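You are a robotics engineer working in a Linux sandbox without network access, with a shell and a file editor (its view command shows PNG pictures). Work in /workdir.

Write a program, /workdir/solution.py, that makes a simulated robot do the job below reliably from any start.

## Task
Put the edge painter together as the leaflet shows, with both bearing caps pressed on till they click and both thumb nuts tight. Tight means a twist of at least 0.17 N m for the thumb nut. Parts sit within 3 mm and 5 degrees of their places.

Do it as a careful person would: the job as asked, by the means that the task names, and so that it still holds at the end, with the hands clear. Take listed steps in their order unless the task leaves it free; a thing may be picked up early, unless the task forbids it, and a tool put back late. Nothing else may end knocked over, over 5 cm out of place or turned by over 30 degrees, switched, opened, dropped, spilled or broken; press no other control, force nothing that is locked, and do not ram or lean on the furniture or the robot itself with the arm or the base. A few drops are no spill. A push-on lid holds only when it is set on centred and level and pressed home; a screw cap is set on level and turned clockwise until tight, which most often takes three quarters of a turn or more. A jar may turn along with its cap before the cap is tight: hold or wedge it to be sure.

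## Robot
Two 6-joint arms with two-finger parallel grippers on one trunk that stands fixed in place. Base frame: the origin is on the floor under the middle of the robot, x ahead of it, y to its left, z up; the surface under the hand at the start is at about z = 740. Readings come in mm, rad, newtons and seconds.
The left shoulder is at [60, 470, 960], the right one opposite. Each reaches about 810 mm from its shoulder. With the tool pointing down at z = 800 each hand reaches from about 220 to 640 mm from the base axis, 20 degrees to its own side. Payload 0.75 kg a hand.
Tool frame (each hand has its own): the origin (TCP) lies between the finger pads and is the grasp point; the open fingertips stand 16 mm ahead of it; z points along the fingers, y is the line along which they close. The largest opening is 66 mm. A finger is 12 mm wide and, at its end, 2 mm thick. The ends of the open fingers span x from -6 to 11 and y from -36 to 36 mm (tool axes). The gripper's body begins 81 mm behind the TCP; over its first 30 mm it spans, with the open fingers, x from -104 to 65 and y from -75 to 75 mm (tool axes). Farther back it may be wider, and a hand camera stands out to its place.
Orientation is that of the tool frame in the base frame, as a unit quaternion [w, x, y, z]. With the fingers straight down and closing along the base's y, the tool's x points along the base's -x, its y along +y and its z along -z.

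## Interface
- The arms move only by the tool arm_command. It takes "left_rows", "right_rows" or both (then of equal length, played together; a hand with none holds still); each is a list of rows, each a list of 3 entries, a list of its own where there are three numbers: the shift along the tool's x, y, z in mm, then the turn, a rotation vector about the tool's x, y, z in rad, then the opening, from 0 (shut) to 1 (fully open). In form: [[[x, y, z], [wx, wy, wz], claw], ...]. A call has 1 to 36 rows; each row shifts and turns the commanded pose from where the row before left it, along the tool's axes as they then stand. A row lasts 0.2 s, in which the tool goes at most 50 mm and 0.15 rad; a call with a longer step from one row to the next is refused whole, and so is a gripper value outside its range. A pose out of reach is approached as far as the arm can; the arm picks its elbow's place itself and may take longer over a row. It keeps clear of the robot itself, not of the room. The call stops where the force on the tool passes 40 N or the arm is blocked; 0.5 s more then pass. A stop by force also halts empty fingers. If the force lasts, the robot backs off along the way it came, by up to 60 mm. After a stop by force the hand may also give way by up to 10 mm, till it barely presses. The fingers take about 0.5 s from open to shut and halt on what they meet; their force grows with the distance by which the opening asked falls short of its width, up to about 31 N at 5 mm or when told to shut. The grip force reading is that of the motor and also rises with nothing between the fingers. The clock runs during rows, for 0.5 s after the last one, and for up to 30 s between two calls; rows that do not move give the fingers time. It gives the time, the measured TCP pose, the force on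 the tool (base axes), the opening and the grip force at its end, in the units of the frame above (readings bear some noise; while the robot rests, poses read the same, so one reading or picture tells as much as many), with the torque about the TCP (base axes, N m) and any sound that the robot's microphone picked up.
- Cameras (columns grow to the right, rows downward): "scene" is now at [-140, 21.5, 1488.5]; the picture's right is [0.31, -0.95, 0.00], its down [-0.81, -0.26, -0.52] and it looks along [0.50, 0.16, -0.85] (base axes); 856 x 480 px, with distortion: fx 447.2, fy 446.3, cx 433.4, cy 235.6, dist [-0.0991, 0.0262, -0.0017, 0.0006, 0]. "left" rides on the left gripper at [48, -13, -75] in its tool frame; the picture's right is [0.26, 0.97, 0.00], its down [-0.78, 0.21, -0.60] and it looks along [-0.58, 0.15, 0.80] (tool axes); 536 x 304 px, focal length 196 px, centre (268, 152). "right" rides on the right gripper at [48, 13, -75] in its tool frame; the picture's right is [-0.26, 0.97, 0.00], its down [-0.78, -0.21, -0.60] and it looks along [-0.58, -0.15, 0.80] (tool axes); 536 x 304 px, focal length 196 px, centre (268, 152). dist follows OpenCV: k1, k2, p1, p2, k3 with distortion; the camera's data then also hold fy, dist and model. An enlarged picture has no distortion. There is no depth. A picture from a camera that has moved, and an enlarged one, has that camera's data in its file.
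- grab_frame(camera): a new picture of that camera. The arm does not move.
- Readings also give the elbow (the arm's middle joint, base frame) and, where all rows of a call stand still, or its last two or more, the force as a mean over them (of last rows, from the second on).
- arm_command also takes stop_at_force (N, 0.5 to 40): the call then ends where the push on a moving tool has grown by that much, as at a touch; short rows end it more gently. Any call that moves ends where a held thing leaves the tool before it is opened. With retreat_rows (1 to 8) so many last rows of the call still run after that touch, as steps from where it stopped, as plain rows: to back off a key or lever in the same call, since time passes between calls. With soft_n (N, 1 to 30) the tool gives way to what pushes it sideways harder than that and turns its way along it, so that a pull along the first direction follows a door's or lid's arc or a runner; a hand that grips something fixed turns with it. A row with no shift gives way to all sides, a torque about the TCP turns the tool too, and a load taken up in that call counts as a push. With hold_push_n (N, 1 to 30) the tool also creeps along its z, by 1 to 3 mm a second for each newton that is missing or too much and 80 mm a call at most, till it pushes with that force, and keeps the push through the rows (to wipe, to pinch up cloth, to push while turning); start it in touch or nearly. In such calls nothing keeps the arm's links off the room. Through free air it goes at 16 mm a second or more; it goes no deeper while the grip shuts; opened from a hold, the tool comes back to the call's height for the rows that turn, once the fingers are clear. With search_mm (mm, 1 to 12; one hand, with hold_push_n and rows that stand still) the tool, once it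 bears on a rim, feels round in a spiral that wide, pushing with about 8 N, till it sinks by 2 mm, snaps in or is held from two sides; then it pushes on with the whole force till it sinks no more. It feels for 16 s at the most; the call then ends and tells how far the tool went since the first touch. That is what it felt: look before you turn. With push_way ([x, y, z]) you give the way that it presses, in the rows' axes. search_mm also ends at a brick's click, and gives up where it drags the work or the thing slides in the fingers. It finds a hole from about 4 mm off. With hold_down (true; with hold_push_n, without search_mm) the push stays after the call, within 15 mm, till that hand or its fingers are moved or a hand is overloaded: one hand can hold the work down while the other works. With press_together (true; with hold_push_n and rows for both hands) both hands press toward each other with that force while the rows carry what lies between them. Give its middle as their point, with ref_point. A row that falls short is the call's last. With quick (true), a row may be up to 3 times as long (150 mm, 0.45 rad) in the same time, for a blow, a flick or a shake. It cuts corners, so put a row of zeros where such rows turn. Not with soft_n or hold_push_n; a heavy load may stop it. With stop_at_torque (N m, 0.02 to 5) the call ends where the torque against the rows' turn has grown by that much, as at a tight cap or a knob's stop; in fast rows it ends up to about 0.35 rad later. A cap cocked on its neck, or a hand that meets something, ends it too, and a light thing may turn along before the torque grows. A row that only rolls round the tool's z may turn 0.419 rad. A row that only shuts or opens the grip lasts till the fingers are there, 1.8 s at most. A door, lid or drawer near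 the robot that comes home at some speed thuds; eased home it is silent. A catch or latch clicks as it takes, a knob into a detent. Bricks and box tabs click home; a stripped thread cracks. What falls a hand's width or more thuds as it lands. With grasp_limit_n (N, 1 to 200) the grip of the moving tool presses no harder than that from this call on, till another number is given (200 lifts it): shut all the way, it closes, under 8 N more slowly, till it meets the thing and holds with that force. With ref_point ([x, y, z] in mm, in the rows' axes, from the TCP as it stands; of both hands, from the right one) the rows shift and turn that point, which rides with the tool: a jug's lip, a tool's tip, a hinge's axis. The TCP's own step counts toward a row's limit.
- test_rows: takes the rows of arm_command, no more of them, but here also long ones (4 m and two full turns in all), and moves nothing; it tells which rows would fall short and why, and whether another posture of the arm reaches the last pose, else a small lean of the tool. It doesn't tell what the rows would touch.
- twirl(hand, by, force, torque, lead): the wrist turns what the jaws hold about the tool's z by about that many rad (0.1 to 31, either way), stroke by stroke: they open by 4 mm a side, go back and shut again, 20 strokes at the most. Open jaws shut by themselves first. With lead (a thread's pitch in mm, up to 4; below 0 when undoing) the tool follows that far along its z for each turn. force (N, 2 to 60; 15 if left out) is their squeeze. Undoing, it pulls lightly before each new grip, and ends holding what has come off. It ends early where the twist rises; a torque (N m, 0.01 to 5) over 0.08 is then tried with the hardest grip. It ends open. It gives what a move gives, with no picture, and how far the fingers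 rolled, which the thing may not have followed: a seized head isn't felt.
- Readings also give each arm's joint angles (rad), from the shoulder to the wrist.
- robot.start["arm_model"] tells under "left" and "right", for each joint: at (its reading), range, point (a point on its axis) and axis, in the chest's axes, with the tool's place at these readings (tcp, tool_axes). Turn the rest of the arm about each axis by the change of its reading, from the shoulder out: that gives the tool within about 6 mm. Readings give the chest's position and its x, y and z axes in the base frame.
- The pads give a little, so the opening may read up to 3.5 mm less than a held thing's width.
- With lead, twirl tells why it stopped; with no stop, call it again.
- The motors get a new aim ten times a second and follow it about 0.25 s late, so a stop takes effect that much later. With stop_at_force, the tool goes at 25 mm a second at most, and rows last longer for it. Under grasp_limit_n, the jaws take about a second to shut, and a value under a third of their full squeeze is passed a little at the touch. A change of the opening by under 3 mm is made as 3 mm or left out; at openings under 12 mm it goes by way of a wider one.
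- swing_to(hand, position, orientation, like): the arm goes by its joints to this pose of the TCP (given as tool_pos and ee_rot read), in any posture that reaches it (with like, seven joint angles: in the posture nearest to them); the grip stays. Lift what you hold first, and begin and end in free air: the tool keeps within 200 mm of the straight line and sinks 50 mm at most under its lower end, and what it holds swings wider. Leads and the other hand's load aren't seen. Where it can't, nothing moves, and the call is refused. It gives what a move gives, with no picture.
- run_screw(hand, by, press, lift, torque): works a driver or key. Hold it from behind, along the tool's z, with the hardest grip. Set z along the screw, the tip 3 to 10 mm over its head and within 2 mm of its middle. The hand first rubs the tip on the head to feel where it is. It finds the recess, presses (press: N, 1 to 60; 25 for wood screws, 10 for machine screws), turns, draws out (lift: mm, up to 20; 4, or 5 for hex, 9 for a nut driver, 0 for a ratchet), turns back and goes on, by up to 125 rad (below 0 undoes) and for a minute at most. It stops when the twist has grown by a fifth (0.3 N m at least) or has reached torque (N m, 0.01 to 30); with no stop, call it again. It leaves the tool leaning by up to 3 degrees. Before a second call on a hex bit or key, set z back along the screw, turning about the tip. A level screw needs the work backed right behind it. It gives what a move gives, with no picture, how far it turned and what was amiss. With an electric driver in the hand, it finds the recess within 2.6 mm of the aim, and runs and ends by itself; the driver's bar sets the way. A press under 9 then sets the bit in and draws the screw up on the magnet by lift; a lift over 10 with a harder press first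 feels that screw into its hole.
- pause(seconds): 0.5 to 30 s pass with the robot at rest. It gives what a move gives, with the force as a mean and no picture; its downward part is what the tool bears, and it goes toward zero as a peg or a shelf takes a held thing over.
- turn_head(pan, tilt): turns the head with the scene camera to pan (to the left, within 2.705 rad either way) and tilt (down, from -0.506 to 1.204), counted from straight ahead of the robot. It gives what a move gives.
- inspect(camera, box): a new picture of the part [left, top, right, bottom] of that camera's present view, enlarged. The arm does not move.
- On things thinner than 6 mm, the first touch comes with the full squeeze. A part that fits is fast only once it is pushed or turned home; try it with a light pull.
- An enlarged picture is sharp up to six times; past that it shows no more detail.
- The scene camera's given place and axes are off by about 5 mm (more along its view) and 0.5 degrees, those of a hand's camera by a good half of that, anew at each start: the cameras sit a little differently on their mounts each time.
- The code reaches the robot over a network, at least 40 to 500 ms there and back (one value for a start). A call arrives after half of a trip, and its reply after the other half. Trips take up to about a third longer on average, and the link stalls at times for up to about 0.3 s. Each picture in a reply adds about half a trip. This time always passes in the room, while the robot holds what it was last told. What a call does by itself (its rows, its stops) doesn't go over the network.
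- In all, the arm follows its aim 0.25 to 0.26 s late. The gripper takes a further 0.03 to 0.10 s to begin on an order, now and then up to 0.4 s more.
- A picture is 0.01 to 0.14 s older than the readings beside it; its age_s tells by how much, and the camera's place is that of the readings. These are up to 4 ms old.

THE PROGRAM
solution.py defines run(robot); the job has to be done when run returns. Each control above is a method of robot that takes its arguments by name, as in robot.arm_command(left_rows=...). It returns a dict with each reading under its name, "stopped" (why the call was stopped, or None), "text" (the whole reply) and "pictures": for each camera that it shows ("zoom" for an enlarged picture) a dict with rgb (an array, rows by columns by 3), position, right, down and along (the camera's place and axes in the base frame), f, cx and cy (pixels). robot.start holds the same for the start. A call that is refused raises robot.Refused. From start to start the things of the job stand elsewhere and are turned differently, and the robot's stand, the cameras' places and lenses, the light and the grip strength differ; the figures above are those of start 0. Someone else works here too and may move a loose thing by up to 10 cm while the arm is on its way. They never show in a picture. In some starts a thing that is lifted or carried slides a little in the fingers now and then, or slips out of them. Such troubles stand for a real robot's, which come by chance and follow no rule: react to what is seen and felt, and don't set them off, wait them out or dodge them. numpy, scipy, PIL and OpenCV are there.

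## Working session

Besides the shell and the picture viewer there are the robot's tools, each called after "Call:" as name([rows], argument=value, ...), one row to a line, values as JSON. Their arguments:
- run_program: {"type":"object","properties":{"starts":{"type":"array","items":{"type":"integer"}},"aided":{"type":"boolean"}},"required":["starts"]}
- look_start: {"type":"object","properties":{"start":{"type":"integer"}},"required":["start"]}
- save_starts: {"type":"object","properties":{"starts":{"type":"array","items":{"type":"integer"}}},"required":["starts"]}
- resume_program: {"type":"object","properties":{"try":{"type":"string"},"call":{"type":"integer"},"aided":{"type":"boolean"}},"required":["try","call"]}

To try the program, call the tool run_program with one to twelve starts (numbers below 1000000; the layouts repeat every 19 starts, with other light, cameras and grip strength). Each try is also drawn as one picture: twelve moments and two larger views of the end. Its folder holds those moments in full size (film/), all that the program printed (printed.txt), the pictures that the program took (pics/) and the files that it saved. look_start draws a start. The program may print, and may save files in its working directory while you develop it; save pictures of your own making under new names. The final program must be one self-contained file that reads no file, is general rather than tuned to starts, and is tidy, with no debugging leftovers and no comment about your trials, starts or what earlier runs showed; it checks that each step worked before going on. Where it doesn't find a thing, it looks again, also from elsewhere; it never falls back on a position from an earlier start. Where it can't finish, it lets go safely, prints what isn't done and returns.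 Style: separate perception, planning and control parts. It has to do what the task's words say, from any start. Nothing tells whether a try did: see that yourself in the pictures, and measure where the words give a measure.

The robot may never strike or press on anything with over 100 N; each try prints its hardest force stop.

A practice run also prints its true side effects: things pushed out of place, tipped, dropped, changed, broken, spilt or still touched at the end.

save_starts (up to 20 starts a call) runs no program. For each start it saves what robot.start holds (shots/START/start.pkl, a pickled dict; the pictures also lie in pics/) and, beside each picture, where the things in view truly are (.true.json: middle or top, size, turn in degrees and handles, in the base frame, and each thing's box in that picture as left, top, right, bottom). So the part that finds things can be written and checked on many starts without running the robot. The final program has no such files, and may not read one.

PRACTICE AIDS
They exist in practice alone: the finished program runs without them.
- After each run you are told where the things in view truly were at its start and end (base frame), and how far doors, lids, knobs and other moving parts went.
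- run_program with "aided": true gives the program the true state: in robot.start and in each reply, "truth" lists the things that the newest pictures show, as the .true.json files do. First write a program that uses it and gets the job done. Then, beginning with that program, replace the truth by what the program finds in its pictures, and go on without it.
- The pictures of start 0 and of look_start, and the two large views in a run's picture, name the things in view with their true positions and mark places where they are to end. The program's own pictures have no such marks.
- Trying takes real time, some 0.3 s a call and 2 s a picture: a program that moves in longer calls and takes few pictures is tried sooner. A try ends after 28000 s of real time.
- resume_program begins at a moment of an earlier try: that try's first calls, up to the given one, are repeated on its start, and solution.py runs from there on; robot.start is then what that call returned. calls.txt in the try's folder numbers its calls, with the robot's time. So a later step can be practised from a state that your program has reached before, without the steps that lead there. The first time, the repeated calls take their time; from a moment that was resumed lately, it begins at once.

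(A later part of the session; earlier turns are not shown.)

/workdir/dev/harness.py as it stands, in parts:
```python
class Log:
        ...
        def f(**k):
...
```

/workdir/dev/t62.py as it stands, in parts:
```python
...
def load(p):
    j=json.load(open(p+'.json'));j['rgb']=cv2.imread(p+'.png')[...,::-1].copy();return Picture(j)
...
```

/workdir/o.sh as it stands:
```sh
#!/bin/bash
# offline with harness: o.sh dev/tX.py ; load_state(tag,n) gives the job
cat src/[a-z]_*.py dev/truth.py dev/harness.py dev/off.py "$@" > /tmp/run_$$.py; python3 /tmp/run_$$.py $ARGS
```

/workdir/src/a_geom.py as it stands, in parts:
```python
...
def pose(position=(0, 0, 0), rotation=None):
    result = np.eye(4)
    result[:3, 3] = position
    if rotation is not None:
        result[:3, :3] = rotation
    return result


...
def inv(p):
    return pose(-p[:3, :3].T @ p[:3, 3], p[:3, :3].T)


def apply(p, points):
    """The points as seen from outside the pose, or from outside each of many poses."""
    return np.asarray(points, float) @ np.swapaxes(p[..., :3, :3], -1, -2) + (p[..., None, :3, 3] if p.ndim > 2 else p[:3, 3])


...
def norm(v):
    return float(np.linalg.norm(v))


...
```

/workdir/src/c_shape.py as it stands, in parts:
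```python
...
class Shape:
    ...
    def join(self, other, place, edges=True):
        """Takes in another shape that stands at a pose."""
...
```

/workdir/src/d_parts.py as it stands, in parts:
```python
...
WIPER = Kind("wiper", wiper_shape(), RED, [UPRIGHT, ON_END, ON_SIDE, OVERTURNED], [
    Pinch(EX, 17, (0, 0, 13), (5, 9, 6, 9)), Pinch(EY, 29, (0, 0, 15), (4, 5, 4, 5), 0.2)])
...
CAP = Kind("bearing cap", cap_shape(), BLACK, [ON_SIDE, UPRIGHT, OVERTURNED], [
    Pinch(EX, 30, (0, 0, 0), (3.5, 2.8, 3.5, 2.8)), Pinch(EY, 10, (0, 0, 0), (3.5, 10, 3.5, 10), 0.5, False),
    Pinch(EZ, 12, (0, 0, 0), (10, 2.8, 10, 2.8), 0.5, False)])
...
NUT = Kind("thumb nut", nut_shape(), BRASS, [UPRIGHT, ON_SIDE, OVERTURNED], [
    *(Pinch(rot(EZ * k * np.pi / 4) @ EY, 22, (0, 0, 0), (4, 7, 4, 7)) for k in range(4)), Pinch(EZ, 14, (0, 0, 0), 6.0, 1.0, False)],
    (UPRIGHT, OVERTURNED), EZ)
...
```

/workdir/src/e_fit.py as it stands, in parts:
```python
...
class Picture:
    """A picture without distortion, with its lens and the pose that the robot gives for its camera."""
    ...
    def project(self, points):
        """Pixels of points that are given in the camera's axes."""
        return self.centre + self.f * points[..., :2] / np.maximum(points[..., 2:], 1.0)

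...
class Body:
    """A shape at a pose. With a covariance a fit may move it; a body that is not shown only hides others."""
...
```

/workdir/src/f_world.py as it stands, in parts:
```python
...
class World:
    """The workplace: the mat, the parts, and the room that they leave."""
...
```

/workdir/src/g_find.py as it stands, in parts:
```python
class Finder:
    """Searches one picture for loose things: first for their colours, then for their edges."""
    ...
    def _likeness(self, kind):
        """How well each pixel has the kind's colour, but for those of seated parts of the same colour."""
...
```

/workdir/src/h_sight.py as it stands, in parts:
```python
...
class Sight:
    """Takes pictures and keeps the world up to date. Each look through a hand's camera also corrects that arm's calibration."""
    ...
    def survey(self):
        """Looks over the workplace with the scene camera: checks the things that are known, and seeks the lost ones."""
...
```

```bash
cd /workdir; awk '$1>=376 && $1<=450' runs/062_start77777/notes.txt | grep -vE "measured|sought|guess" | cut -c1-200 | head -70; python3 - <<'E'
import pickle,numpy as np
log=pickle.load(open('/workdir/runs/062_start77777/log.pkl','rb'))
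last=None
for n,name,k,r in log:
    if 300<n<450 and name in('grab_frame',):
        c=[(t['centre'],t['yaw'],t['tilt']) for t in r.get('truth') or [] if 'bearing cap' in t['name']]
        if c!=last: print(n,k.get('camera'),c)
        last=c
E
cat src/g_find.py
```

```text
376 look left [0.0 -0.2 0.1 | 0.0 0.1 -0.0] sup 0.64 n 1653 fr56 de82 0.9s
376 seated bearing cap [-0.1 -0.3 0.5 | 0.1 0.1 -0.2] 0.81 276
376 STATE bearing cap
384 look right [-0.0 -0.1 -0.0 | 0.0 0.1 -0.0] sup 0.76 n 1093 cr78 ca36 0.9s
384 rest bearing cap 0.47 [0. 1. 0.]
384 TROUBLE the bearing cap is not where it was
387 STATE bearing cap
392    at seat bearing cap [-0.4 -0.5 -0.4 | 1.3 0.4 0.5] 0.62 0.00 False
392 found bearing cap [437.71  96.26 759.99] [-0.  1. -0.]
395 look left [-0.1 0.1 -0.4 | -0.0 -0.2 0.0] sup 0.71 n 3133 fr69 cr82 nu83 ca67 1.1s
395 rest bearing cap 0.76 [-0.  1. -0.]
395 holes [165.62 161.01 165.09 163.35] 0.56 1.01
398 look left [0.1 0.0 -0.3 | -0.1 0.1 -0.0] sup 0.71 n 3808 fr69 cr81 de80 nu83 nu82 ca60 1.2s
398 holes [ 78.37 137.4  139.04 137.89] 0.54 1.00
398 TROUBLE there is no way to move the bearing cap
401 STATE bearing cap
406 TROUBLE there is no way to move the bearing cap
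406 STATE bearing cap
408    at seat bearing cap [-0.1 -0.4 -0.1 | 1.4 0.5 0.5] 0.62 0.00 False
408 found bearing cap False False
411 look left [-0.1 0.1 -0.1 | 0.1 0.0 0.0] sup 0.76 n 3058 fr74 cr75 de77 nu77 1.1s
411    at seat bearing cap [0.0 0.0 0.0 | 0.0 0.0 0.0] 0.00 0.00 False
411 found bearing cap False False
411    at seat bearing cap [-1.2 1.0 -1.1 | 0.3 -0.0 -0.0] 0.50 0.05 False
411 found bearing cap [429.05 103.18 790.99] [-0.  1.  0.]
414 look left [0.1 0.0 0.1 | 0.0 -0.0 -0.0] sup 0.67 n 4186 fr67 cr81 de80 nu80 ca38 1.2s
414 rest bearing cap 0.31 [ 0. -0.  1.]
414 holes [ 74.58 163.83 181.56 172.84] 0.61 0.95
417 look left [-0.7 -0.4 -0.3 | 0.1 -0.2 0.0] sup 0.71 n 4030 fr68 cr80 de83 nu83 ca68 1.4s
417 holes [191.39  70.78 188.27 183.86] 0.67 1.04
417 TROUBLE there is no way to move the bearing cap
420 STATE bearing cap
424    at seat bearing cap [-0.3 -0.4 -0.3 | 1.3 0.5 0.5] 0.61 0.00 False
424    at seat bearing cap [-0.3 -0.4 -0.3 | 1.3 0.5 0.5] 0.61 0.00 True
424 found bearing cap False False
427 look left [-0.4 -0.1 -0.3 | 0.0 -0.1 0.0] sup 0.73 n 3131 fr73 cr72 de75 nu83 nu74 1.0s
427    at seat bearing cap [0.0 0.0 0.0 | 0.0 0.0 0.0] 0.00 0.00 False
427    at seat bearing cap [0.0 0.0 0.0 | 0.0 0.0 0.0] 0.00 0.00 True
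427 found bearing cap False False
427    at seat bearing cap [-0.9 0.7 -1.0 | 0.5 -0.3 -0.3] 0.39 0.05 False
427    at seat bearing cap [-0.9 0.7 -1.0 | 0.5 -0.3 -0.3] 0.39 0.05 True
427 found bearing cap False False
430 look left [0.2 -0.0 0.3 | 0.0 -0.0 -0.0] sup 0.74 n 3624 fr74 de77 nu82 1.0s
430    at seat bearing cap [0.1 0.2 -0.4 | -0.1 -0.3 0.8] 0.37 0.06 False
430 found bearing cap [431.86  91.74 757.99] [-0. -0.  1.]
433 look left [-0.1 0.1 -0.3 | -0.1 -0.1 0.0] sup 0.69 n 3936 fr63 cr78 de78 nu83 nu79 ca71 1.1s
433 rest bearing cap 0 None
433 holes [42.45 77.67 68.41 77.51] 0.87 1.14
433 TROUBLE there is no way to move the bearing cap
436 STATE bearing cap
440    at seat bearing cap [-0.2 -0.1 -0.2 | 1.3 0.4 0.5] 0.64 0.00 False
440 found bearing cap False False
443 look left [-0.2 -0.1 -0.1 | 0.1 -0.0 -0.0] sup 0.74 n 3164 fr68 cr83 de78 nu83 nu75 0.9s
443    at seat bearing cap [0.0 0.0 0.0 | 0.0 0.0 0.0] 0.00 0.00 False
443 found bearing cap False False
443    at seat bearing cap [0.0 0.0 0.0 | 0.0 0.0 0.0] 0.00 0.00 False
443 found bearing cap [ 282.69 -188.43  744.95] [ 0. -1. -0.]
448 look right [0.1 0.0 0.1 | -0.0 0.0 -0.1] sup 0.80 n 993 de84 ca83 0.8s
448 rest bearing cap 0.82 [ 0.  1. -0.]
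448 holes [11.61 11.5  21.79 21.53] 0.55 0.54
448 MOVE bearing cap right w12 lean 15>14 skew 0 [ 283. -188.] -> [452. -30.] 
303 right [([329.0, -168.0, 745.0], -180.0, 90), ([282.0, -189.0, 745.0], -32.0, 90)]
316 right [([328.0, -169.0, 745.0], 180.0, 90), ([282.0, -189.0, 745.0], -32.0, 90)]
320 right [([328.0, 27.0, 769.0], -135.0, 1), ([282.0, -189.0, 745.0], -32.0, 90)]
329 right [([330.0, 28.0, 746.0], -135.0, 0), ([282.0, -189.0, 745.0], -32.0, 90)]
343 left [([331.0, 29.0, 746.0], -135.0, 0), ([282.0, -189.0, 745.0], -32.0, 90)]
348 left [([438.0, 124.0, 823.0], -153.0, 1), ([282.0, -189.0, 745.0], -32.0, 90)]
351 left [([440.0, 123.0, 805.0], -154.0, 0), ([282.0, -189.0, 745.0], -32.0, 90)]
360 left [([439.0, 124.0, 793.0], -154.0, 0), ([282.0, -189.0, 745.0], -32.0, 90)]
375 left [([439.0, 124.0, 792.0], -154.0, 0), ([282.0, -189.0, 745.0], -32.0, 90)]


class Finder:
    """Searches one picture for loose things: first for their colours, then for their edges."""
    STEP, SURE = 2.0, 0.6
    LEDGES = (12, 15, 53)  # heights of the frame's foot, the trough's floor and the deck, on which a dropped thing may lie
    AREA = grid((-230, -380), (230, 350), STEP)

    def __init__(self, picture, camera, world, hiders):
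        self.picture, self.camera, self.world, self.mat = picture, camera, world, world.mat
        self.hiders = [Body(b.shape, b.pose, shown=False) for b in hiders]
        self.view = inv(camera.pose @ picture.drift)
        bare = apply(self.mat, grid((-180, -220), (160, 220), 10).reshape(-1, 3))
        bare = bare[self._in_view(bare)]
        grey = np.median(self._at(picture.rgb, bare) if len(bare) > 20 else picture.rgb.reshape(-1, 3), 0)
        red, green, blue = np.moveaxis(np.log((cv2.GaussianBlur(picture.rgb, (0, 0), 0.8) + 6) / (grey + 6)), -1, 0)
        self.colours = np.dstack([(red + green + blue) / 3, red - green, green - blue])

    def _at(self, image, points):
        pixels = self.picture.project(apply(self.view, points))
        return self.picture.sample(image, pixels if points.ndim > 2 else pixels[None]).reshape(points.shape[:-1] + image.shape[2:])

    def _in_view(self, points):
        seen = apply(self.view, points)
        visible = (seen[:, 2] > 25) & self.picture.contains(self.picture.project(seen))
        for body in self.hiders + [self.camera] * (self.camera.shape is not None):
            keep = np.flatnonzero(visible)
            visible[keep] = ~body.shape.hides(apply(inv(body.pose), points[keep]), inv(self.view @ body.pose)[:3, 3])
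        return visible

    def _likeness(self, kind):
        """How well each pixel has the kind's colour, but for those of seated parts of the same colour."""
        misses = [(((self.colours - middle) / tolerance) ** 4).sum(2) for middle, tolerance in kind.colour.reshape(-1, 2, 3)]
        likeness, frame = np.exp(-0.7 * np.min(misses, 0)).astype(np.float32), self.world.frame
        for thing in self.world.things:
            if thing.seat is not None and frame.pose is not None and np.array_equal(thing.kind.colour, kind.colour):
                skin = apply(self.view @ frame.pose @ thing.seat, thing.kind.shape.skin)
                if skin[:, 2].min() > 25:
                    cv2.fillConvexPoly(likeness, cv2.convexHull(self.picture.project(skin).astype(np.int32)), 0.0)
        return likeness

    def _at_workplace(self, points):
        """Whether points lie clear of the leaflets and of the neighbours' work."""
        x, y, _ = np.moveaxis(apply(inv(self.mat), points), -1, 0)
        return (x < 230) & (y < 304) & (y > -350)

    def seeds(self, kind, level, frame):
        """The points of the table, or of the frame at a level above it, at which the kind's footprint best covers its colour."""
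        height = min(apply(kind.rests[0], kind.shape.skin)[:, 2].mean(), 12)
        points = apply(self.mat, self.AREA + (level + height) * EZ)
        plan = self._at(self._likeness(kind), points)
        coloured = plan > 0.2
        coloured[coloured] = self._in_view(points[coloured])
        plan, heat = plan * coloured, np.zeros_like(plan)
        half = self.STEP * int(kind.radius / self.STEP + 8)
        cells = grid((-half, -half), (half, half), self.STEP)
        for yaw in kind.headings(kind.rests[0])[::2]:
            back = inv(turn(EZ, yaw) @ kind.rests[0])
            inside = kind.shape.hides(apply(back, cells.reshape(-1, 3)), apply(back, 1e5 * EZ))
            inside = inside.reshape(cells.shape[:2]).astype(np.float32)
            rim = cv2.dilate(inside, np.ones((11, 11))) - cv2.dilate(inside, np.ones((5, 5)))
            heat = np.maximum(heat, cv2.filter2D(plan, -1, inside / inside.sum() - rim / rim.sum()))
        heat *= (np.abs(apply(inv(frame), points)[..., :2]) < FRAME_FOOT).all(-1) if level else self._at_workplace(points)
        seeds, least = [], max(0.12, 0.25 * heat.max())
        while len(seeds) < (4 if level else 9) and heat.max() > least:
            row, column = np.unravel_index(heat.argmax(), heat.shape)
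            seeds.append(points[row, column] - height * EZ)
            cv2.circle(heat, (int(column), int(row)), int(kind.radius / self.STEP) + 1, 0.0, -1)
        return seeds

    def _guesses(self, kind, rest, seed):
        """The two poses near the seed in which the edges of a thing in this rest agree best with the picture."""
        span = 6 + 0.25 * kind.radius
        steps = np.linspace(-span, span, 2 * int(span / 2.2) + 1)
        shifts = np.array([shift(x, y) for x in steps for y in steps])
        reach = int(np.clip(2.2 * self.picture.f / apply(self.view, seed)[2], 2, 10))
        stride = 1 + len(kind.shape.samples) // 250
        middle = (apply(rest, kind.shape.skin).max(0) + apply(rest, kind.shape.skin).min(0)) * (0.5, 0.5, 0)
        options = []
        for yaw in kind.headings(rest):
            place = pose(seed, rot(EZ * yaw)) @ pose(-middle) @ rest
            trace = Traces(self.picture, self.camera, [Body(kind.shape, place)] + self.hiders, 0, stride)
            if len(trace.body) > 10:
                scores = self.picture.agreement(self.view @ shifts @ place, trace.points, trace.direction, trace.weight, reach)
                options.append((scores.max(), shifts[scores.argmax()] @ place))
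        return [place for _, place in sorted(options, key=lambda option: -option[0])[:2]]

    def _overlap(self, body, likeness):
        """How well the body's silhouette and the patch of its colour cover each other, from 0 to 1."""
        eye, skin = inv(self.view)[:3, 3], apply(body.pose, body.shape.skin)
        level = skin[:, 2].min() + 0.5
        shadow = eye + (skin - eye) * (eye[2] - level) / np.maximum(eye[2] - skin[:, 2:], 20)
        low, high = shadow.min(0)[:2] - 5, shadow.max(0)[:2] + 5
        points = grid(low, high, (high - low).max() / 45).reshape(-1, 3) + level * EZ
        points = points[self._in_view(points)]
        if len(points) < 50:
            return 0.0
        covered, colour = body.shape.hides(apply(inv(body.pose), points), apply(inv(body.pose), eye)), self._at(likeness, points)
        return (covered * colour).sum() / (np.maximum(covered, colour).sum() + 1e-6)

    def _plausible(self, body, raised):
        """Whether a body lies at the workplace and within no other thing and, if it is raised, on one of them."""
        room = min([body.shape.clearance(other.shape, inv(body.pose) @ other.pose) for other in self.hiders], default=np.inf)
        return self._at_workplace(body.pose[:3, 3]) and room > -2 and (room < 2 or not raised)

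    def _fitted(self, body):
        """Fits a body, and gives a score for its edges."""
        fit([self.picture], self.camera, [body] + self.hiders, (3.0, 1.8, 1.1))
        return body.support * body.count / (body.count + 4)

    def fits(self, kind, seed):
        """Bodies fitted near the seed in each of the kind's rests, with scores for their edges."""
        for rank, rest in enumerate(kind.rests):
            for guess in self._guesses(kind, rest, seed):
                body = Body(kind.shape, guess, spread((4, 4, 0.1), (0.1, 0.1, 8)))
                score = self._fitted(body) - 0.04 * (rank > 0)
                if self._plausible(body, seed[2] > World.TABLE + 8):
                    yield body, score

    def taken_seat(self, kind, frame, askew=False):
        """The open seat on which a thing of the kind rests, if there is one. If it may lie askew, its colour there is enough."""
        likeness = self._likeness(kind)
        for seat in {tuple(seat[:3, 3]): seat for seat in self.world.open_seats(kind)}.values():
            seat = shift(z=REST_HEIGHT.get(kind, 0)) @ seat
            body = Body(kind.shape, frame @ seat, spread(1, 2))
            edges, colour = self._fitted(body), self._overlap(body, likeness)
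            note("   at seat", kind.name, offset(body.pose, frame @ seat), edges, colour, askew)
            if (edges + 0.5 * (colour - 0.6) > self.SURE or askew and colour > 0.25) and norm(offset(body.pose, frame @ seat)[:3]) < 4:
                self.hiders.append(Body(body.shape, body.pose, shown=False))
                return seat

    def take(self, kind, shunned=(), frame=None):
        """Finds one thing of the kind, away from the shunned points, and gives its pose. From then on it hides others.

        Given the frame's pose, it is also sought on the frame's ledges and at the height of its seat.
        """
        likeness, best, best_score, levels = self._likeness(kind), None, self.SURE, [0]
        if frame is not None:
            seat_level = apply(SEATS[kind][0], kind.shape.skin)[:, 2].min()
            levels = sorted({*self.LEDGES, round(seat_level)}) + levels
        for level, seed in ((level, seed) for level in levels for seed in self.seeds(kind, level, frame)):
            if level == 0 and best_score > 0.8:
                break
            for body, score in self.fits(kind, seed):
                score += 0.5 * (self._overlap(body, likeness) - 0.6)
                note("   guess", kind.name, level, apply(inv(self.mat), body.pose[:3, 3]), body.support, body.count, score)
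                if score > best_score and all(norm(body.pose[:3, 3] - point) > 12 for point in shunned):
                    best, best_score = body, score
        if best:
            self.hiders.append(Body(best.shape, best.pose, shown=False))
            return best.pose


def find_mat(picture):
    """The pose of this workplace's mat in a picture of the scene camera, roughly."""
    places = np.array([pose((x, y, World.TABLE), rot(EZ * yaw * DEG))
                       for x in range(320, 600, 6) for y in range(-220, 260, 6) for yaw in range(-8, 9, 2)])
    samples = MAT_OUTLINE.samples[::3]
    return places[picture.agreement(inv(picture.camera) @ places, samples[:, :3], samples[:, 3:6], samples[:, 13], 3).argmax()]
```

View /workdir/runs/062_start77777/L384.jpg

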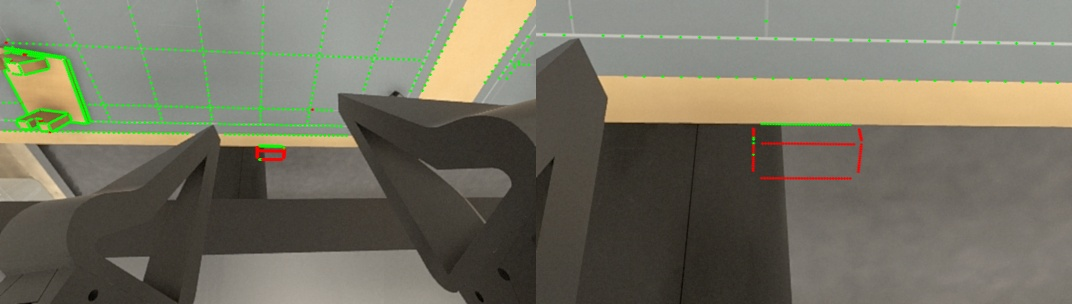

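```bash
cd /workdir; grep -E "^[0-9] " runs/062_start77777/notes.txt | grep -E "cap|mat" | awk '$NF>0.4 || /found|mat/' | cut -c1-120 | head -40; ls runs/062_start77777/pics | head -8; grep -n -B2 -A12 "^CAP\b" src/d_parts.py | cut -c1-200; grep -n "colour" src/d_parts.py | cut -c1-200; cat sc.py
```

```text
5 mat [447.34  20.14] 0.68
5    guess bearing cap 0 [-114.4    34.93    5.  ] 0.85 159 0.78
5    guess bearing cap 0 [-114.39   34.94    5.  ] 0.82 197 0.76
5    guess bearing cap 0 [-115.31   34.84    6.  ] 0.77 159 0.65
5    guess bearing cap 0 [-115.41   34.89    6.  ] 0.77 159 0.65
5    guess bearing cap 0 [-115.29   34.84    6.  ] 0.70 197 0.59
5    guess bearing cap 0 [-115.35   34.85    6.  ] 0.70 197 0.59
5    guess bearing cap 0 [-163.44 -208.72    5.  ] 0.68 135 0.55
5    guess bearing cap 0 [-163.51 -208.81    5.  ] 0.70 135 0.56
5    guess bearing cap 0 [-225.71  186.57    5.  ] 0.58 72 0.42
5    guess bearing cap 0 [-225.71  186.28    5.  ] 0.59 72 0.43
5    guess bearing cap 0 [-225.58  187.91    6.  ] 0.59 104 0.41
5    guess bearing cap 0 [-225.62  174.28    6.  ] 0.62 101 0.45
5    guess bearing cap 0 [-225.73  195.23    5.  ] 0.59 72 0.43
5    guess bearing cap 0 [-225.74  194.99    5.  ] 0.59 72 0.43
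5    guess bearing cap 0 [-225.59  194.33    6.  ] 0.63 104 0.44
5    guess bearing cap 0 [-225.58  199.86    6.  ] 0.62 107 0.43
5    guess bearing cap 0 [-225.77  212.98    5.  ] 0.60 72 0.46
5    guess bearing cap 0 [-225.78  212.92    5.  ] 0.59 72 0.45
5    guess bearing cap 0 [-225.64  213.87    6.  ] 0.60 103 0.42
5    guess bearing cap 0 [-225.79  231.32    6.  ] 0.63 99 0.46
5    guess bearing cap 0 [-225.8   231.27    6.  ] 0.57 136 0.41
5    guess bearing cap 0 [-225.67  273.16    5.  ] 0.60 72 0.42
5    guess bearing cap 0 [-225.67  273.17    5.  ] 0.60 73 0.42
5 found bearing cap [333.07  55.5  744.96] [ 0.  1. -0.]
5    guess bearing cap 0 [-163.44 -208.72    5.  ] 0.68 135 0.55
5    guess bearing cap 0 [-163.51 -208.81    5.  ] 0.70 135 0.56
5    guess bearing cap 0 [-225.71  186.57    5.  ] 0.58 72 0.42
5    guess bearing cap 0 [-225.71  186.28    5.  ] 0.59 72 0.43
5    guess bearing cap 0 [-225.58  187.91    6.  ] 0.59 104 0.41
5    guess bearing cap 0 [-225.62  174.28    6.  ] 0.62 101 0.45
5    guess bearing cap 0 [-225.73  195.23    5.  ] 0.59 72 0.43
5    guess bearing cap 0 [-225.74  194.99    5.  ] 0.59 72 0.43
5    guess bearing cap 0 [-225.59  194.33    6.  ] 0.63 104 0.44
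5    guess bearing cap 0 [-225.58  199.86    6.  ] 0.62 107 0.43
5    guess bearing cap 0 [-225.77  212.98    5.  ] 0.60 72 0.46
5    guess bearing cap 0 [-225.78  212.92    5.  ] 0.59 72 0.45
5    guess bearing cap 0 [-225.64  213.87    6.  ] 0.60 103 0.42
5    guess bearing cap 0 [-225.79  231.32    6.  ] 0.63 99 0.46
5    guess bearing cap 0 [-225.8   231.27    6.  ] 0.57 136 0.41
000_left.json
000_left.png
000_right.json
000_right.png
000_scene.json
000_scene.png
004_scene.json
004_scene.png
225-CRADLE = Kind("cradle", cradle_shape(), WOOD, [UPRIGHT])
226-FULL_CRADLE = Kind("cradle", cradle_shape().join(ROLLER.shape, IN_CRADLE), WOOD, [UPRIGHT])
227:CAP = Kind("bearing cap", cap_shape(), BLACK, [ON_SIDE, UPRIGHT, OVERTURNED], [
228-    Pinch(EX, 30, (0, 0, 0), (3.5, 2.8, 3.5, 2.8)), Pinch(EY, 10, (0, 0, 0), (3.5, 10, 3.5, 10), 0.5, False),
229-    Pinch(EZ, 12, (0, 0, 0), (10, 2.8, 10, 2.8), 0.5, False)])
230-DECK = Kind("deck", deck_shape(), WHITE, [UPRIGHT], [
231-    Pinch(EY, 34, (0, 0, 9), (3, 20, 4, 20), fits=False), *(Pinch(EY, 34, (x, 0, 7.5), 0.0) for x in (24, -24))])
232-NUT = Kind("thumb nut", nut_shape(), BRASS, [UPRIGHT, ON_SIDE, OVERTURNED], [
233-    *(Pinch(rot(EZ * k * np.pi / 4) @ EY, 22, (0, 0, 0), (4, 7, 4, 7)) for k in range(4)), Pinch(EZ, 14, (0, 0, 0), 6.0, 1.0, False)],
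234-    (UPRIGHT, OVERTURNED), EZ)
235-MAT, MAT_OUTLINE, PLATE = mat_shape(False), mat_shape(True), plate_shape()
236-
237-SEATS = {TROUGH: [shift(z=12)], WIPER: [shift(26.5, 0, 24), shift(-26.5, 0, 24)], ROLLER: [shift(z=38.5)],
238-         CAP: [shift(0, 23.5, 51.5), shift(0, -23.5, 51.5)], DECK: [shift(z=50)], NUT: [shift(62, 28, 60), shift(-62, -28, 60)]}
239-ENTRY = {TROUGH: 33.5, WIPER: 10.0, ROLLER: 10.0, CAP: 6.5, DECK: 15.0, NUT: 12.0}  # height over the seat at which it meets the frame
178:    colour: its brightness, redness and yellowness against the mat's, and their tolerances. rests: its poses on the
182:    def __init__(self, name, shape, colour, rests, pinches=(), twins=(np.eye(4), turn(EZ, np.pi)), axle=None):
183:        self.name, self.shape, self.colour, self.twins, self.axle = name, shape, np.array(colour), twins, axle
import cv2,glob,os,sys,numpy as np
d=sorted(glob.glob('runs/'+sys.argv[1]+'*'),key=len)[0]
fs=sorted((f for f in glob.glob(d+'/pics/*.png')),key=lambda f:int(os.path.basename(f).split('_')[0]))
ks=[i for i,f in enumerate(fs) if 'scene' in f and not os.path.basename(f).startswith('000')]
print([os.path.basename(fs[k]).split('_')[0] for k in ks])
sel=[ks[int(a)] for a in sys.argv[2:]]
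ims=[]
for k in sel:
    i=(255*(cv2.imread(fs[k+1])/255.)**0.75).astype('u1');cv2.putText(i,os.path.basename(fs[k+1]),(4,18),0,0.6,(0,255,255),2);ims.append(cv2.resize(i,(800,450)))
if len(ims)%2: ims.append(ims[0]*0)
if ims: cv2.imwrite('v/a.png',np.vstack([np.hstack(ims[i:i+2]) for i in range(0,len(ims),2)]))
```

```bash
cd /workdir; grep -nE "^(BLACK|WHITE|BRASS|WOOD)|BLACK *[,=]" src/d_parts.py | cut -c1-220; ls runs/062_start77777/pics | sed -n 7,14p; python3 - <<'E'
import cv2,numpy as np
a=cv2.imread('/workdir/runs/062_start77777/pics/005_zoom.png')
print(a.shape)
cv2.imwrite('/workdir/v/a.png',cv2.resize(a,None,fx=1.5,fy=1.5,interpolation=cv2.INTER_CUBIC))
E
```

```text
213:RED, BLACK = ((-0.3, 1.1, 0.2), (0.9, 0.55, 0.3)), ((-1.0, 0.12, 0.12), (0.72, 0.2, 0.22))
214:BRASS, WOOD = ((-0.1, 0.33, 1.1), (1.0, 0.2, 0.48)), ((-0.15, 0.37, 0.8), (0.6, 0.15, 0.33))
227:CAP = Kind("bearing cap", cap_shape(), BLACK, [ON_SIDE, UPRIGHT, OVERTURNED], [
004_scene.json
004_scene.png
005_zoom.json
005_zoom.png
009_left.json
009_left.png
010_zoom.json
010_zoom.png
(479, 856, 3)
```

View /workdir/v/a.png

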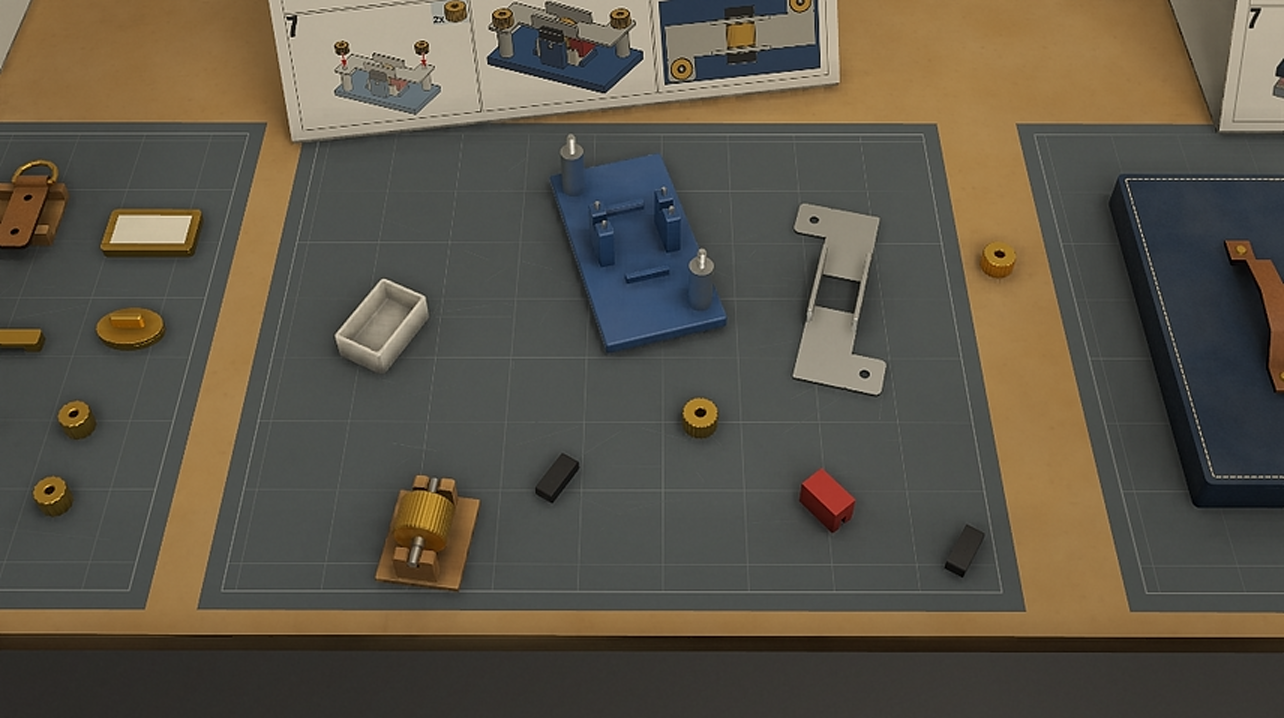

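```bash
cd /workdir; cat dev/off.py | head -60; ls shots | wc -l; ls -d runs/05[56]* | head -30; ls runs/056_start77777/pics | head -12; grep -l "survey\|Finder" dev/t*.py
```

```text
import glob
class _L: n=0;truth=None
LOG=_L()
def load_state(tag,n=None):
    d=sorted(glob.glob('runs/'+tag+'*'),key=len)[0]
    if n is None: n=max(int(f.split('_')[-1][:-4]) for f in glob.glob(d+'/state_*'))
    return _U(open(f'{d}/state_{n}.pkl','rb')).load()
def describe(m):
    th=m.thing;t=m.taking(th.pose);g=m.goal@m.grip;q=m.arm.calibration.joints(t);q2=m.arm.calibration.joints(g)
    return '%s%d %d>%d q%.2f>%.2f%s'%(m.arm.hand[0],m.width,np.degrees(np.arccos(min(1,-t[2,2]))),np.degrees(np.arccos(min(1,-g[2,2]))),q[2],q2[2],('!' if m.seat is not None else '')+(' skew%d'%(m.skew/DEG) if m.skew else ''))
19
runs/055_start164
runs/055_start165
runs/055_start166
runs/055_start167
runs/055_start168
runs/055_start169
runs/055_start170
runs/055_start171
runs/055_start172
runs/055_start173
runs/055_start174
runs/055_start175
runs/056_start123456
runs/056_start176
runs/056_start177
runs/056_start178
runs/056_start179
runs/056_start180
runs/056_start200
runs/056_start220
runs/056_start400021
runs/056_start5003
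runs/056_start77777
runs/056_start999983
000_left.json
000_left.png
000_right.json
000_right.png
000_scene.json
000_scene.png
004_scene.json
004_scene.png
005_zoom.json
005_zoom.png
009_left.json
009_left.png
dev/t12.py
dev/t16.py
dev/t17.py
dev/t30.py
dev/t82.py
```

```bash
cd /workdir; cat dev/t82.py | head -50; cat dev/t30.py | head -40; cat runs/062_start77777/pics/005_zoom.json | head -40; nproc; for d in runs/0[3456]*; do [ -f $d/pics/005_zoom.png -a -f $d/pics/004_scene.png ] && echo $d; done | wc -l
```

```text
import re,sys
KINDS={k.name:k for k in (FRAME,CRADLE,ROLLER,DECK,TROUGH,WIPER,CAP,NUT)}
out=[]
for d in sorted(glob.glob('runs/04[016]_start*')+glob.glob('runs/05[02]_start*'))[int(sys.argv[1])::2]:
    try: looks,pictures,table=load_run(d[5:]);notes=open(d+'/notes.txt').read()
    except Exception as e: continue
    for m in re.finditer(r'(?m)^(\d+) rest (bearing cap|thumb nut|wiper|trough|deck|roller) (\S+)',notes):
        n,kind=int(m.group(1)),KINDS[m.group(2)];L=looks[n];pics=pictures(n);w=World();w.mat=L['mat']
        for t,(nm,p,c,seat,held) in zip(w.things,L['things']): t.pose,t.covariance,t.seat,t.held=p,c,seat,held
        cands=[t for t in w.things if t.kind is kind and t.loose]
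        def centred(t):
            s=apply(inv(L['cam']@pics[1].drift),t.pose[:3,3]);return norm(s[:2])/max(s[2],1)
        th=min(cands,key=centred)
        hand=Shape(1).join(Gripper.shape(L['gap']),inv(L['mount']),False);cam=Body(hand,L['cam'])
        others=[Body(s,t.pose,shown=False) for t,s in w.standing(th)]
        f=Finder(pics[1],cam,w,others);foot=np.r_[th.pose[:2,3],apply(th.pose,kind.shape.skin)[:,2].min()]
        body,score=max(f.fits(kind,foot),key=lambda p:p[1],default=(None,0))
        if score<=0.55: body=Body(kind.shape,th.pose)
        f0=Finder(pics[0],cam,w,others)
        tr=[t['centre'] for t in (table[n][2] or [])+(table[n-1][2] or []) if kind.name in t['name'] and 'cradle' not in t['name']]
        dist=min([norm(np.subtract(c,body.pose[:3,3])[:2]) for c in tr],default=999)
        print(d[5:],n,kind.name.split()[-1],'real' if dist<7 else 'FAKE','edges %.2f zoom %.2f whole %.2f'%(score,f._overlap(body,f._likeness(kind)),f0._overlap(body,f0._likeness(kind))),body.pose[:3,3].round(),flush=True)
import glob
def scene_after(tag,n):
    d=sorted(glob.glob('runs/'+tag+'*'),key=len)[0];log=pickle.load(open(d+'/log.pkl','rb'))
    files=sorted((f for f in glob.glob(d+'/pics/*.png') if not os.path.basename(f).startswith('000_')),key=lambda f:int(os.path.basename(f).split('_')[0]))
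    shots=[(m,k,r) for m,name,k,r in log if name in('grab_frame','inspect')]
    out=[]
    for (m,k,r),f in zip(shots,files):
        if m>n and k['camera']=='scene':
            out.append((dict(list(r['pictures'].values())[0],rgb=cv2.imread(f)[...,::-1]),r.get('truth')))
            if len(out)==2: return out
class Fake:
    def __init__(s,p): s.p=p
    def grab_frame(s,**k): return {'pictures':{'scene':s.p[0][0]}}
    def inspect(s,**k): return {'pictures':{'zoom':s.p[1][0]}}
for tag in sys.argv[1:]:
    d=sorted(glob.glob('runs/'+tag+'*'),key=len)[0]
    for line in open(d+'/notes.txt'):
        w=line.split()
        if len(w)>2 and w[1]=='STATE' and w[2] not in('insert','screw'):
            n=int(w[0]);job=load_state(tag,n);p=scene_after(tag,n)
            if not p or job.world.frame.pose is None: continue
            job.sight.robot=Fake(p);old=job.world.frame.pose;job.world.frame.lose();NOTES.clear()
            job.sight.survey();new=job.world.frame.pose
            print(tag,n,w[2],'MISS' if new is None else fmt(offset(new,old)),[x.split()[-1] for x in NOTES if 'guess frame' in x])
{"position": [-126.5, -0.0, 1501.1], "right": [-0.0006, -1.0, 0.0], "down": [-0.7519, 0.0005, -0.6593], "along": [0.6593, -0.0004, -0.7519], "f": 952.0, "cx": 431.9, "cy": 155.6, "age_s": 0.045}2
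81
```

```bash
cd /workdir; cat runs/056_start77777/pics/004_scene.json; echo; grep -n "class Picture" -A32 src/e_fit.py | cut -c1-160; for d in runs/0[3456]*; do ls $d/pics 2>/dev/null | grep scene.png | sed -n 2p; done | sort | uniq -c
```

```text
{"position": [-126.5, 0.1, 1501.2], "right": [0.0009, -1.0, 0.0], "down": [-0.7511, -0.0007, -0.6602], "along": [0.6602, 0.0006, -0.7511], "f": 403.6, "cx": 433.4, "cy": 235.6, "fy": 402.8, "dist": [-0.0991, 0.0262, -0.0017, 0.0006, 0], "model": "radial", "age_s": 0.017}
4:class Picture:
5-    """A picture without distortion, with its lens and the pose that the robot gives for its camera."""
6-
7-    def __init__(self, data):
8-        self.rgb = np.asarray(data["rgb"], np.float32)
9-        self.f = float(data["f"])
10-        self.centre = np.array([data["cx"], data["cy"]], float) - 0.5
11-        u, _, v = np.linalg.svd(np.column_stack([data["right"], data["down"], data["along"]]))
12-        self.camera = pose(data["position"], u @ v)
13-        self.size = np.array(self.rgb.shape[1::-1])
14-        if data.get("dist") is not None:
15-            lens = np.array([[self.f, 0, self.centre[0]], [0, data.get("fy", self.f), self.centre[1]], [0, 0, 1]])
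16-            ideal = lens.copy()
17-            ideal[1, 1] = self.f
18-            self.rgb = cv2.undistort(self.rgb, lens, np.asarray(data["dist"], float), None, ideal)
19-        self.tone = 16 * np.sqrt(cv2.GaussianBlur(self.rgb, (0, 0), 0.6).clip(0) + 4)
20-        self.drift = np.eye(4)
21-        self._evidence = {}
22-
23-    def project(self, points):
24-        """Pixels of points that are given in the camera's axes."""
25-        return self.centre + self.f * points[..., :2] / np.maximum(points[..., 2:], 1.0)
26-
27-    def contains(self, pixels, margin=0):
28-        return ((pixels >= margin) & (pixels <= self.size - 1 - margin)).all(-1)
29-
30-    def sample(self, image, pixels):
31-        grid = pixels.reshape(len(pixels), -1, 2).astype(np.float32)
32-        values = cv2.remap(image, grid, None, cv2.INTER_LINEAR, borderMode=cv2.BORDER_REPLICATE)
33-        return values.reshape(pixels.shape[:-1] + image.shape[2:])
34-
35-    def evidence(self, reach):
36-        """For each of eight directions, a map of how clearly an edge of that direction runs within reach."""
     81 004_scene.png
     75 005_scene.png
      1 1019_scene.png
      1 357_scene.png
      1 373_scene.png
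      1 422_scene.png
      1 577_scene.png
```

```bash
cd /workdir; cat > dev/t92.py <<'E'
import json,sys,os
def pics_of(d):
    fs=sorted((f for f in glob.glob(d+'/pics/*.png') if not os.path.basename(f).startswith('000_')),key=lambda f:int(os.path.basename(f).split('_')[0]))
    k=[i for i,f in enumerate(fs) if 'scene' in f]
    return [dict(json.load(open(f[:-4]+'.json')),rgb=cv2.imread(f)[...,::-1]) for f in fs[k[0]:k[0]+2]]
class Fake:
    def __init__(s,p): s.p=p
    def grab_frame(s,**k): return {'pictures':{'scene':s.p[0]}}
    def inspect(s,**k): return {'pictures':{'zoom':s.p[1]}}
seen=set();ds=[]
for d in sorted(glob.glob('runs/0[3456]*_start*'))[::-1]:
    st=d.split('start')[1]
    if st in seen or not os.path.exists(d+'/log.pkl') or not (os.path.exists(d+'/pics/004_scene.png') or os.path.exists(d+'/pics/005_scene.png')): continue
    seen.add(st);ds.append(d)
part,parts=int(sys.argv[1]),int(sys.argv[2])
for d in ds[part::parts]:
    log=pickle.load(open(d+'/log.pkl','rb'))
    T=next((r['truth'] for n,nm,k,r in log if k.get('camera')=='scene' and r.get('truth')),None)
    if T is None: continue
    w=World();s=Sight(Fake(pics_of(d)),w);NOTES.clear()
    try: s.survey()
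    except Trouble as t: print(d,t);continue
    out=[]
    for kind in (CAP,NUT,WIPER):
        tr=[apply(inv(w.mat),np.array(t['centre'],float))[:2] for t in T if kind.name in t['name'] and 'handle' not in t['name']]
        real=[-1]*len(tr);fake=-1
        for l in NOTES:
            if 'guess '+kind.name in l:
                p=np.array(l.split('[')[1].split(']')[0].split(),float)[:2];sc=float(l.split()[-1])
                e=[norm(p-t) for t in tr]
                if e and min(e)<9: k=int(np.argmin(e));real[k]=max(real[k],sc)
                elif not e or min(e)>20: fake=max(fake,sc)
        out.append('%s %s fake %.2f'%(kind.name.split()[-1],' '.join('%.2f'%x for x in real),fake))
    bad=[t.kind.name for t in w.things if t.pose is None or min([norm(t.pose[:2,3]-x['centre'][:2]) for x in T if t.kind.name in x['name']],default=0)>12]
    print(d[5:],' | '.join(out),'BAD '+str(bad) if bad else '',flush=True)
E
(ARGS="0 2" ./o.sh dev/t92.py > /tmp/b0.txt 2>&1 &  ARGS="1 2" ./o.sh dev/t92.py > /tmp/b1.txt 2>&1; wait); cat /tmp/b0.txt /tmp/b1.txt | wc -l; cat /tmp/b0.txt /tmp/b1.txt | awk '{m=($3<$4)?$3:$4; print m,$0}' | sort -n | head -20; grep -h BAD /tmp/b0.txt /tmp/b1.txt
```

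```text
Still running in the background as job /tmp/bash_jobs.1000/3e2f04bd56f7 (pid 16555).
```

```bash
cd /workdir; grep -n "\.roll(" src/*.py; cat /tmp/b0.txt /tmp/b1.txt | wc -l;  cat /tmp/b0.txt /tmp/b1.txt | awk '{m=($3<$4)?$3:$4; print m,$0}' | sort -n | head -20; grep -h BAD /tmp/b0.txt /tmp/b1.txt
```

```text
src/c_shape.py:76:        following = np.roll(points, -1, 0)
src/j_plan.py:198:            gaps = frame_gap(paths, np.linspace(outline, np.roll(outline, 1, 0), 3).reshape(-1, 3))
src/l_skills.py:262:        arm.roll(arm.linkage.side * (arm.q[5] - roll), pace=0.4, rest=1)
src/l_skills.py:303:            stopped = arm.roll(angle, aside, stop_at_torque=self.TIGHT)
src/l_skills.py:314:            stopped = arm.roll(1.0, 3.5, stop_at_torque=self.FIRM)
54
-1.00 041_start91 cap -1.00 -1.00 fake 0.55 | nut 0.90 0.81 fake -1.00 | wiper 0.98 fake -1.00 
-1.00 043_start128 cap -1.00 -1.00 fake 0.51 | nut -1.00 -1.00 fake -1.00 | wiper 0.55 fake -1.00 
-1.00 046_start142 cap -1.00 -1.00 fake 0.51 | nut -1.00 -1.00 fake -1.00 | wiper -1.00 fake 0.63 
-1.00 046_start143 cap -1.00 0.32 fake 0.47 | nut 0.81 -1.00 fake -1.00 | wiper 0.48 fake -1.00 
-1.00 050_start149 cap -1.00 -1.00 fake 0.57 | nut -1.00 -1.00 fake -1.00 | wiper -1.00 fake -1.00 
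-1.00 050_start151 cap 0.68 -1.00 fake 0.54 | nut -1.00 0.91 fake -1.00 | wiper 0.93 fake -1.00 
-1.00 062_start183 cap -1.00 -1.00 fake 0.53 | nut -1.00 -1.00 fake -1.00 | wiper 0.56 fake 0.58 
0.56 062_start77777 cap 0.78 0.56 fake 0.47 | nut 0.81 0.91 fake -1.00 | wiper 0.97 fake -1.00 BAD ['bearing cap']
0.57 050_start181 cap 0.78 0.57 fake 0.39 | nut -1.00 0.91 fake -1.00 | wiper 0.96 fake -1.00 BAD ['bearing cap']
0.59 050_start162 cap 0.78 0.59 fake 0.42 | nut 0.81 0.91 fake -1.00 | wiper 0.96 fake -1.00 BAD ['bearing cap']
0.63 041_start94 cap 0.63 0.81 fake 0.54 | nut 0.90 0.90 fake -1.00 | wiper 0.92 fake -1.00 
0.67 045_start132 cap 0.67 0.82 fake 0.45 | nut 0.92 0.91 fake -1.00 | wiper 0.93 fake -1.00 
0.68 052_start154 cap 0.68 0.81 fake 0.47 | nut 0.92 0.91 fake -1.00 | wiper 0.99 fake -1.00 
0.70 046_start135 cap 0.70 0.79 fake 0.47 | nut 0.92 0.91 fake -1.00 | wiper 0.97 fake -1.00 
0.71 046_start133 cap 0.79 0.71 fake -1.00 | nut 0.91 0.83 fake -1.00 | wiper 0.97 fake -1.00 
0.72 041_start97 cap 0.72 0.79 fake 0.46 | nut 0.92 0.90 fake -1.00 | wiper 0.97 fake -1.00 
0.72 046_start139 cap 0.76 0.72 fake 0.50 | nut 0.90 0.92 fake -1.00 | wiper 0.97 fake -1.00 
0.73 050_start152 cap 0.80 0.73 fake 0.50 | nut 0.91 0.83 fake -1.00 | wiper 0.97 fake -1.00 
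0.73 050_start163 cap 0.80 0.73 fake 0.59 | nut 0.89 0.89 fake -1.00 | wiper 0.98 fake -1.00 
0.73 052_start158 cap 0.76 0.73 fake 0.47 | nut 0.91 0.90 fake -1.00 | wiper 0.97 fake -1.00 
062_start77777 cap 0.78 0.56 fake 0.47 | nut 0.81 0.91 fake -1.00 | wiper 0.97 fake -1.00 BAD ['bearing cap']
050_start181 cap 0.78 0.57 fake 0.39 | nut -1.00 0.91 fake -1.00 | wiper 0.96 fake -1.00 BAD ['bearing cap']
050_start162 cap 0.78 0.59 fake 0.42 | nut 0.81 0.91 fake -1.00 | wiper 0.96 fake -1.00 BAD ['bearing cap']
```

```bash
cd /workdir; grep -E "found bearing" runs/062_start77777/notes.txt | head -12; cat > dev/t93.py <<'E'
import json,sys,os
exec(open('dev/t92.py').read().split('seen=set()')[0])
ims=[]
for d,px in (('runs/062_start77777',None),('runs/041_start94',None),('runs/045_start132',None),('runs/052_start154',None)):
    p=pics_of(d);w=World();s=Sight(Fake(p),w);s.survey()
    log=pickle.load(open(d+'/log.pkl','rb'))
    T=next((r['truth'] for n,nm,k,r in log if k.get('camera')=='scene' and r.get('truth')),None)
    whole=Picture(p[0]);z=Picture(p[1]);z.drift=inv(whole.camera)@z.camera
    f=Finder(z,Body(None,s.scene_camera),w,[]);L=f._likeness(CAP);row=[]
    for t in T:
        if 'bearing cap' in t['name']:
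            c=z.project(apply(f.view,np.array(t['centre'],float))).astype(int);sl=np.s_[c[1]-28:c[1]+28,c[0]-28:c[0]+28]
            a=z.rgb[sl][...,::-1].astype('u1');b=np.dstack([L[sl]*255]*3).astype('u1');col=f.colours[sl]
            dark=col[col[...,0]<-0.15];print(d,np.percentile(dark,[10,30,50,70,90],axis=0).T.round(2).tolist())
            row+= [a,b]
    ims.append(np.hstack(row))
cv2.imwrite('v/a.png',cv2.resize(np.vstack(ims),None,fx=4,fy=4,interpolation=cv2.INTER_NEAREST))
E
./o.sh dev/t93.py
```

```text
5 found bearing cap [333.07  55.5  744.96] [ 0.  1. -0.]
5 found bearing cap False False
60 found bearing cap [226.17 -70.29 744.94] [ 0.  1. -0.]
392 found bearing cap [437.71  96.26 759.99] [-0.  1. -0.]
408 found bearing cap False False
411 found bearing cap False False
411 found bearing cap [429.05 103.18 790.99] [-0.  1.  0.]
424 found bearing cap False False
427 found bearing cap False False
427 found bearing cap False False
430 found bearing cap [431.86  91.74 757.99] [-0. -0.  1.]
440 found bearing cap False False
runs/062_start77777 [[-1.06, -0.59, -0.56, -0.3, -0.19], [0.0, 0.01, 0.05, 0.08, 0.09], [-0.0, 0.01, 0.03, 0.05, 0.06]]
runs/062_start77777 [[-0.58, -0.5, -0.41, -0.26, -0.17], [0.0, 0.01, 0.02, 0.07, 0.09], [-0.0, 0.01, 0.02, 0.04, 0.05]]
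runs/041_start94 [[-0.62, -0.57, -0.51, -0.35, -0.19], [0.0, 0.01, 0.04, 0.07, 0.09], [0.0, 0.01, 0.02, 0.04, 0.05]]
runs/041_start94 [[-1.33, -0.71, -0.67, -0.3, -0.18], [0.0, 0.01, 0.03, 0.08, 0.1], [-0.0, 0.01, 0.02, 0.04, 0.06]]
runs/045_start132 [[-0.63, -0.58, -0.52, -0.34, -0.19], [0.0, 0.01, 0.04, 0.08, 0.09], [-0.0, 0.01, 0.02, 0.04, 0.05]]
runs/045_start132 [[-1.3, -0.7, -0.67, -0.29, -0.19], [0.0, 0.01, 0.03, 0.07, 0.09], [-0.0, 0.0, 0.02, 0.04, 0.05]]
runs/052_start154 [[-0.74, -0.7, -0.51, -0.25, -0.18], [-0.0, 0.0, 0.02, 0.06, 0.08], [0.0, 0.01, 0.01, 0.03, 0.05]]
runs/052_start154 [[-1.46, -0.68, -0.6, -0.41, -0.19], [-0.0, 0.01, 0.03, 0.07, 0.08], [-0.01, 0.0, 0.02, 0.04, 0.05]]
```

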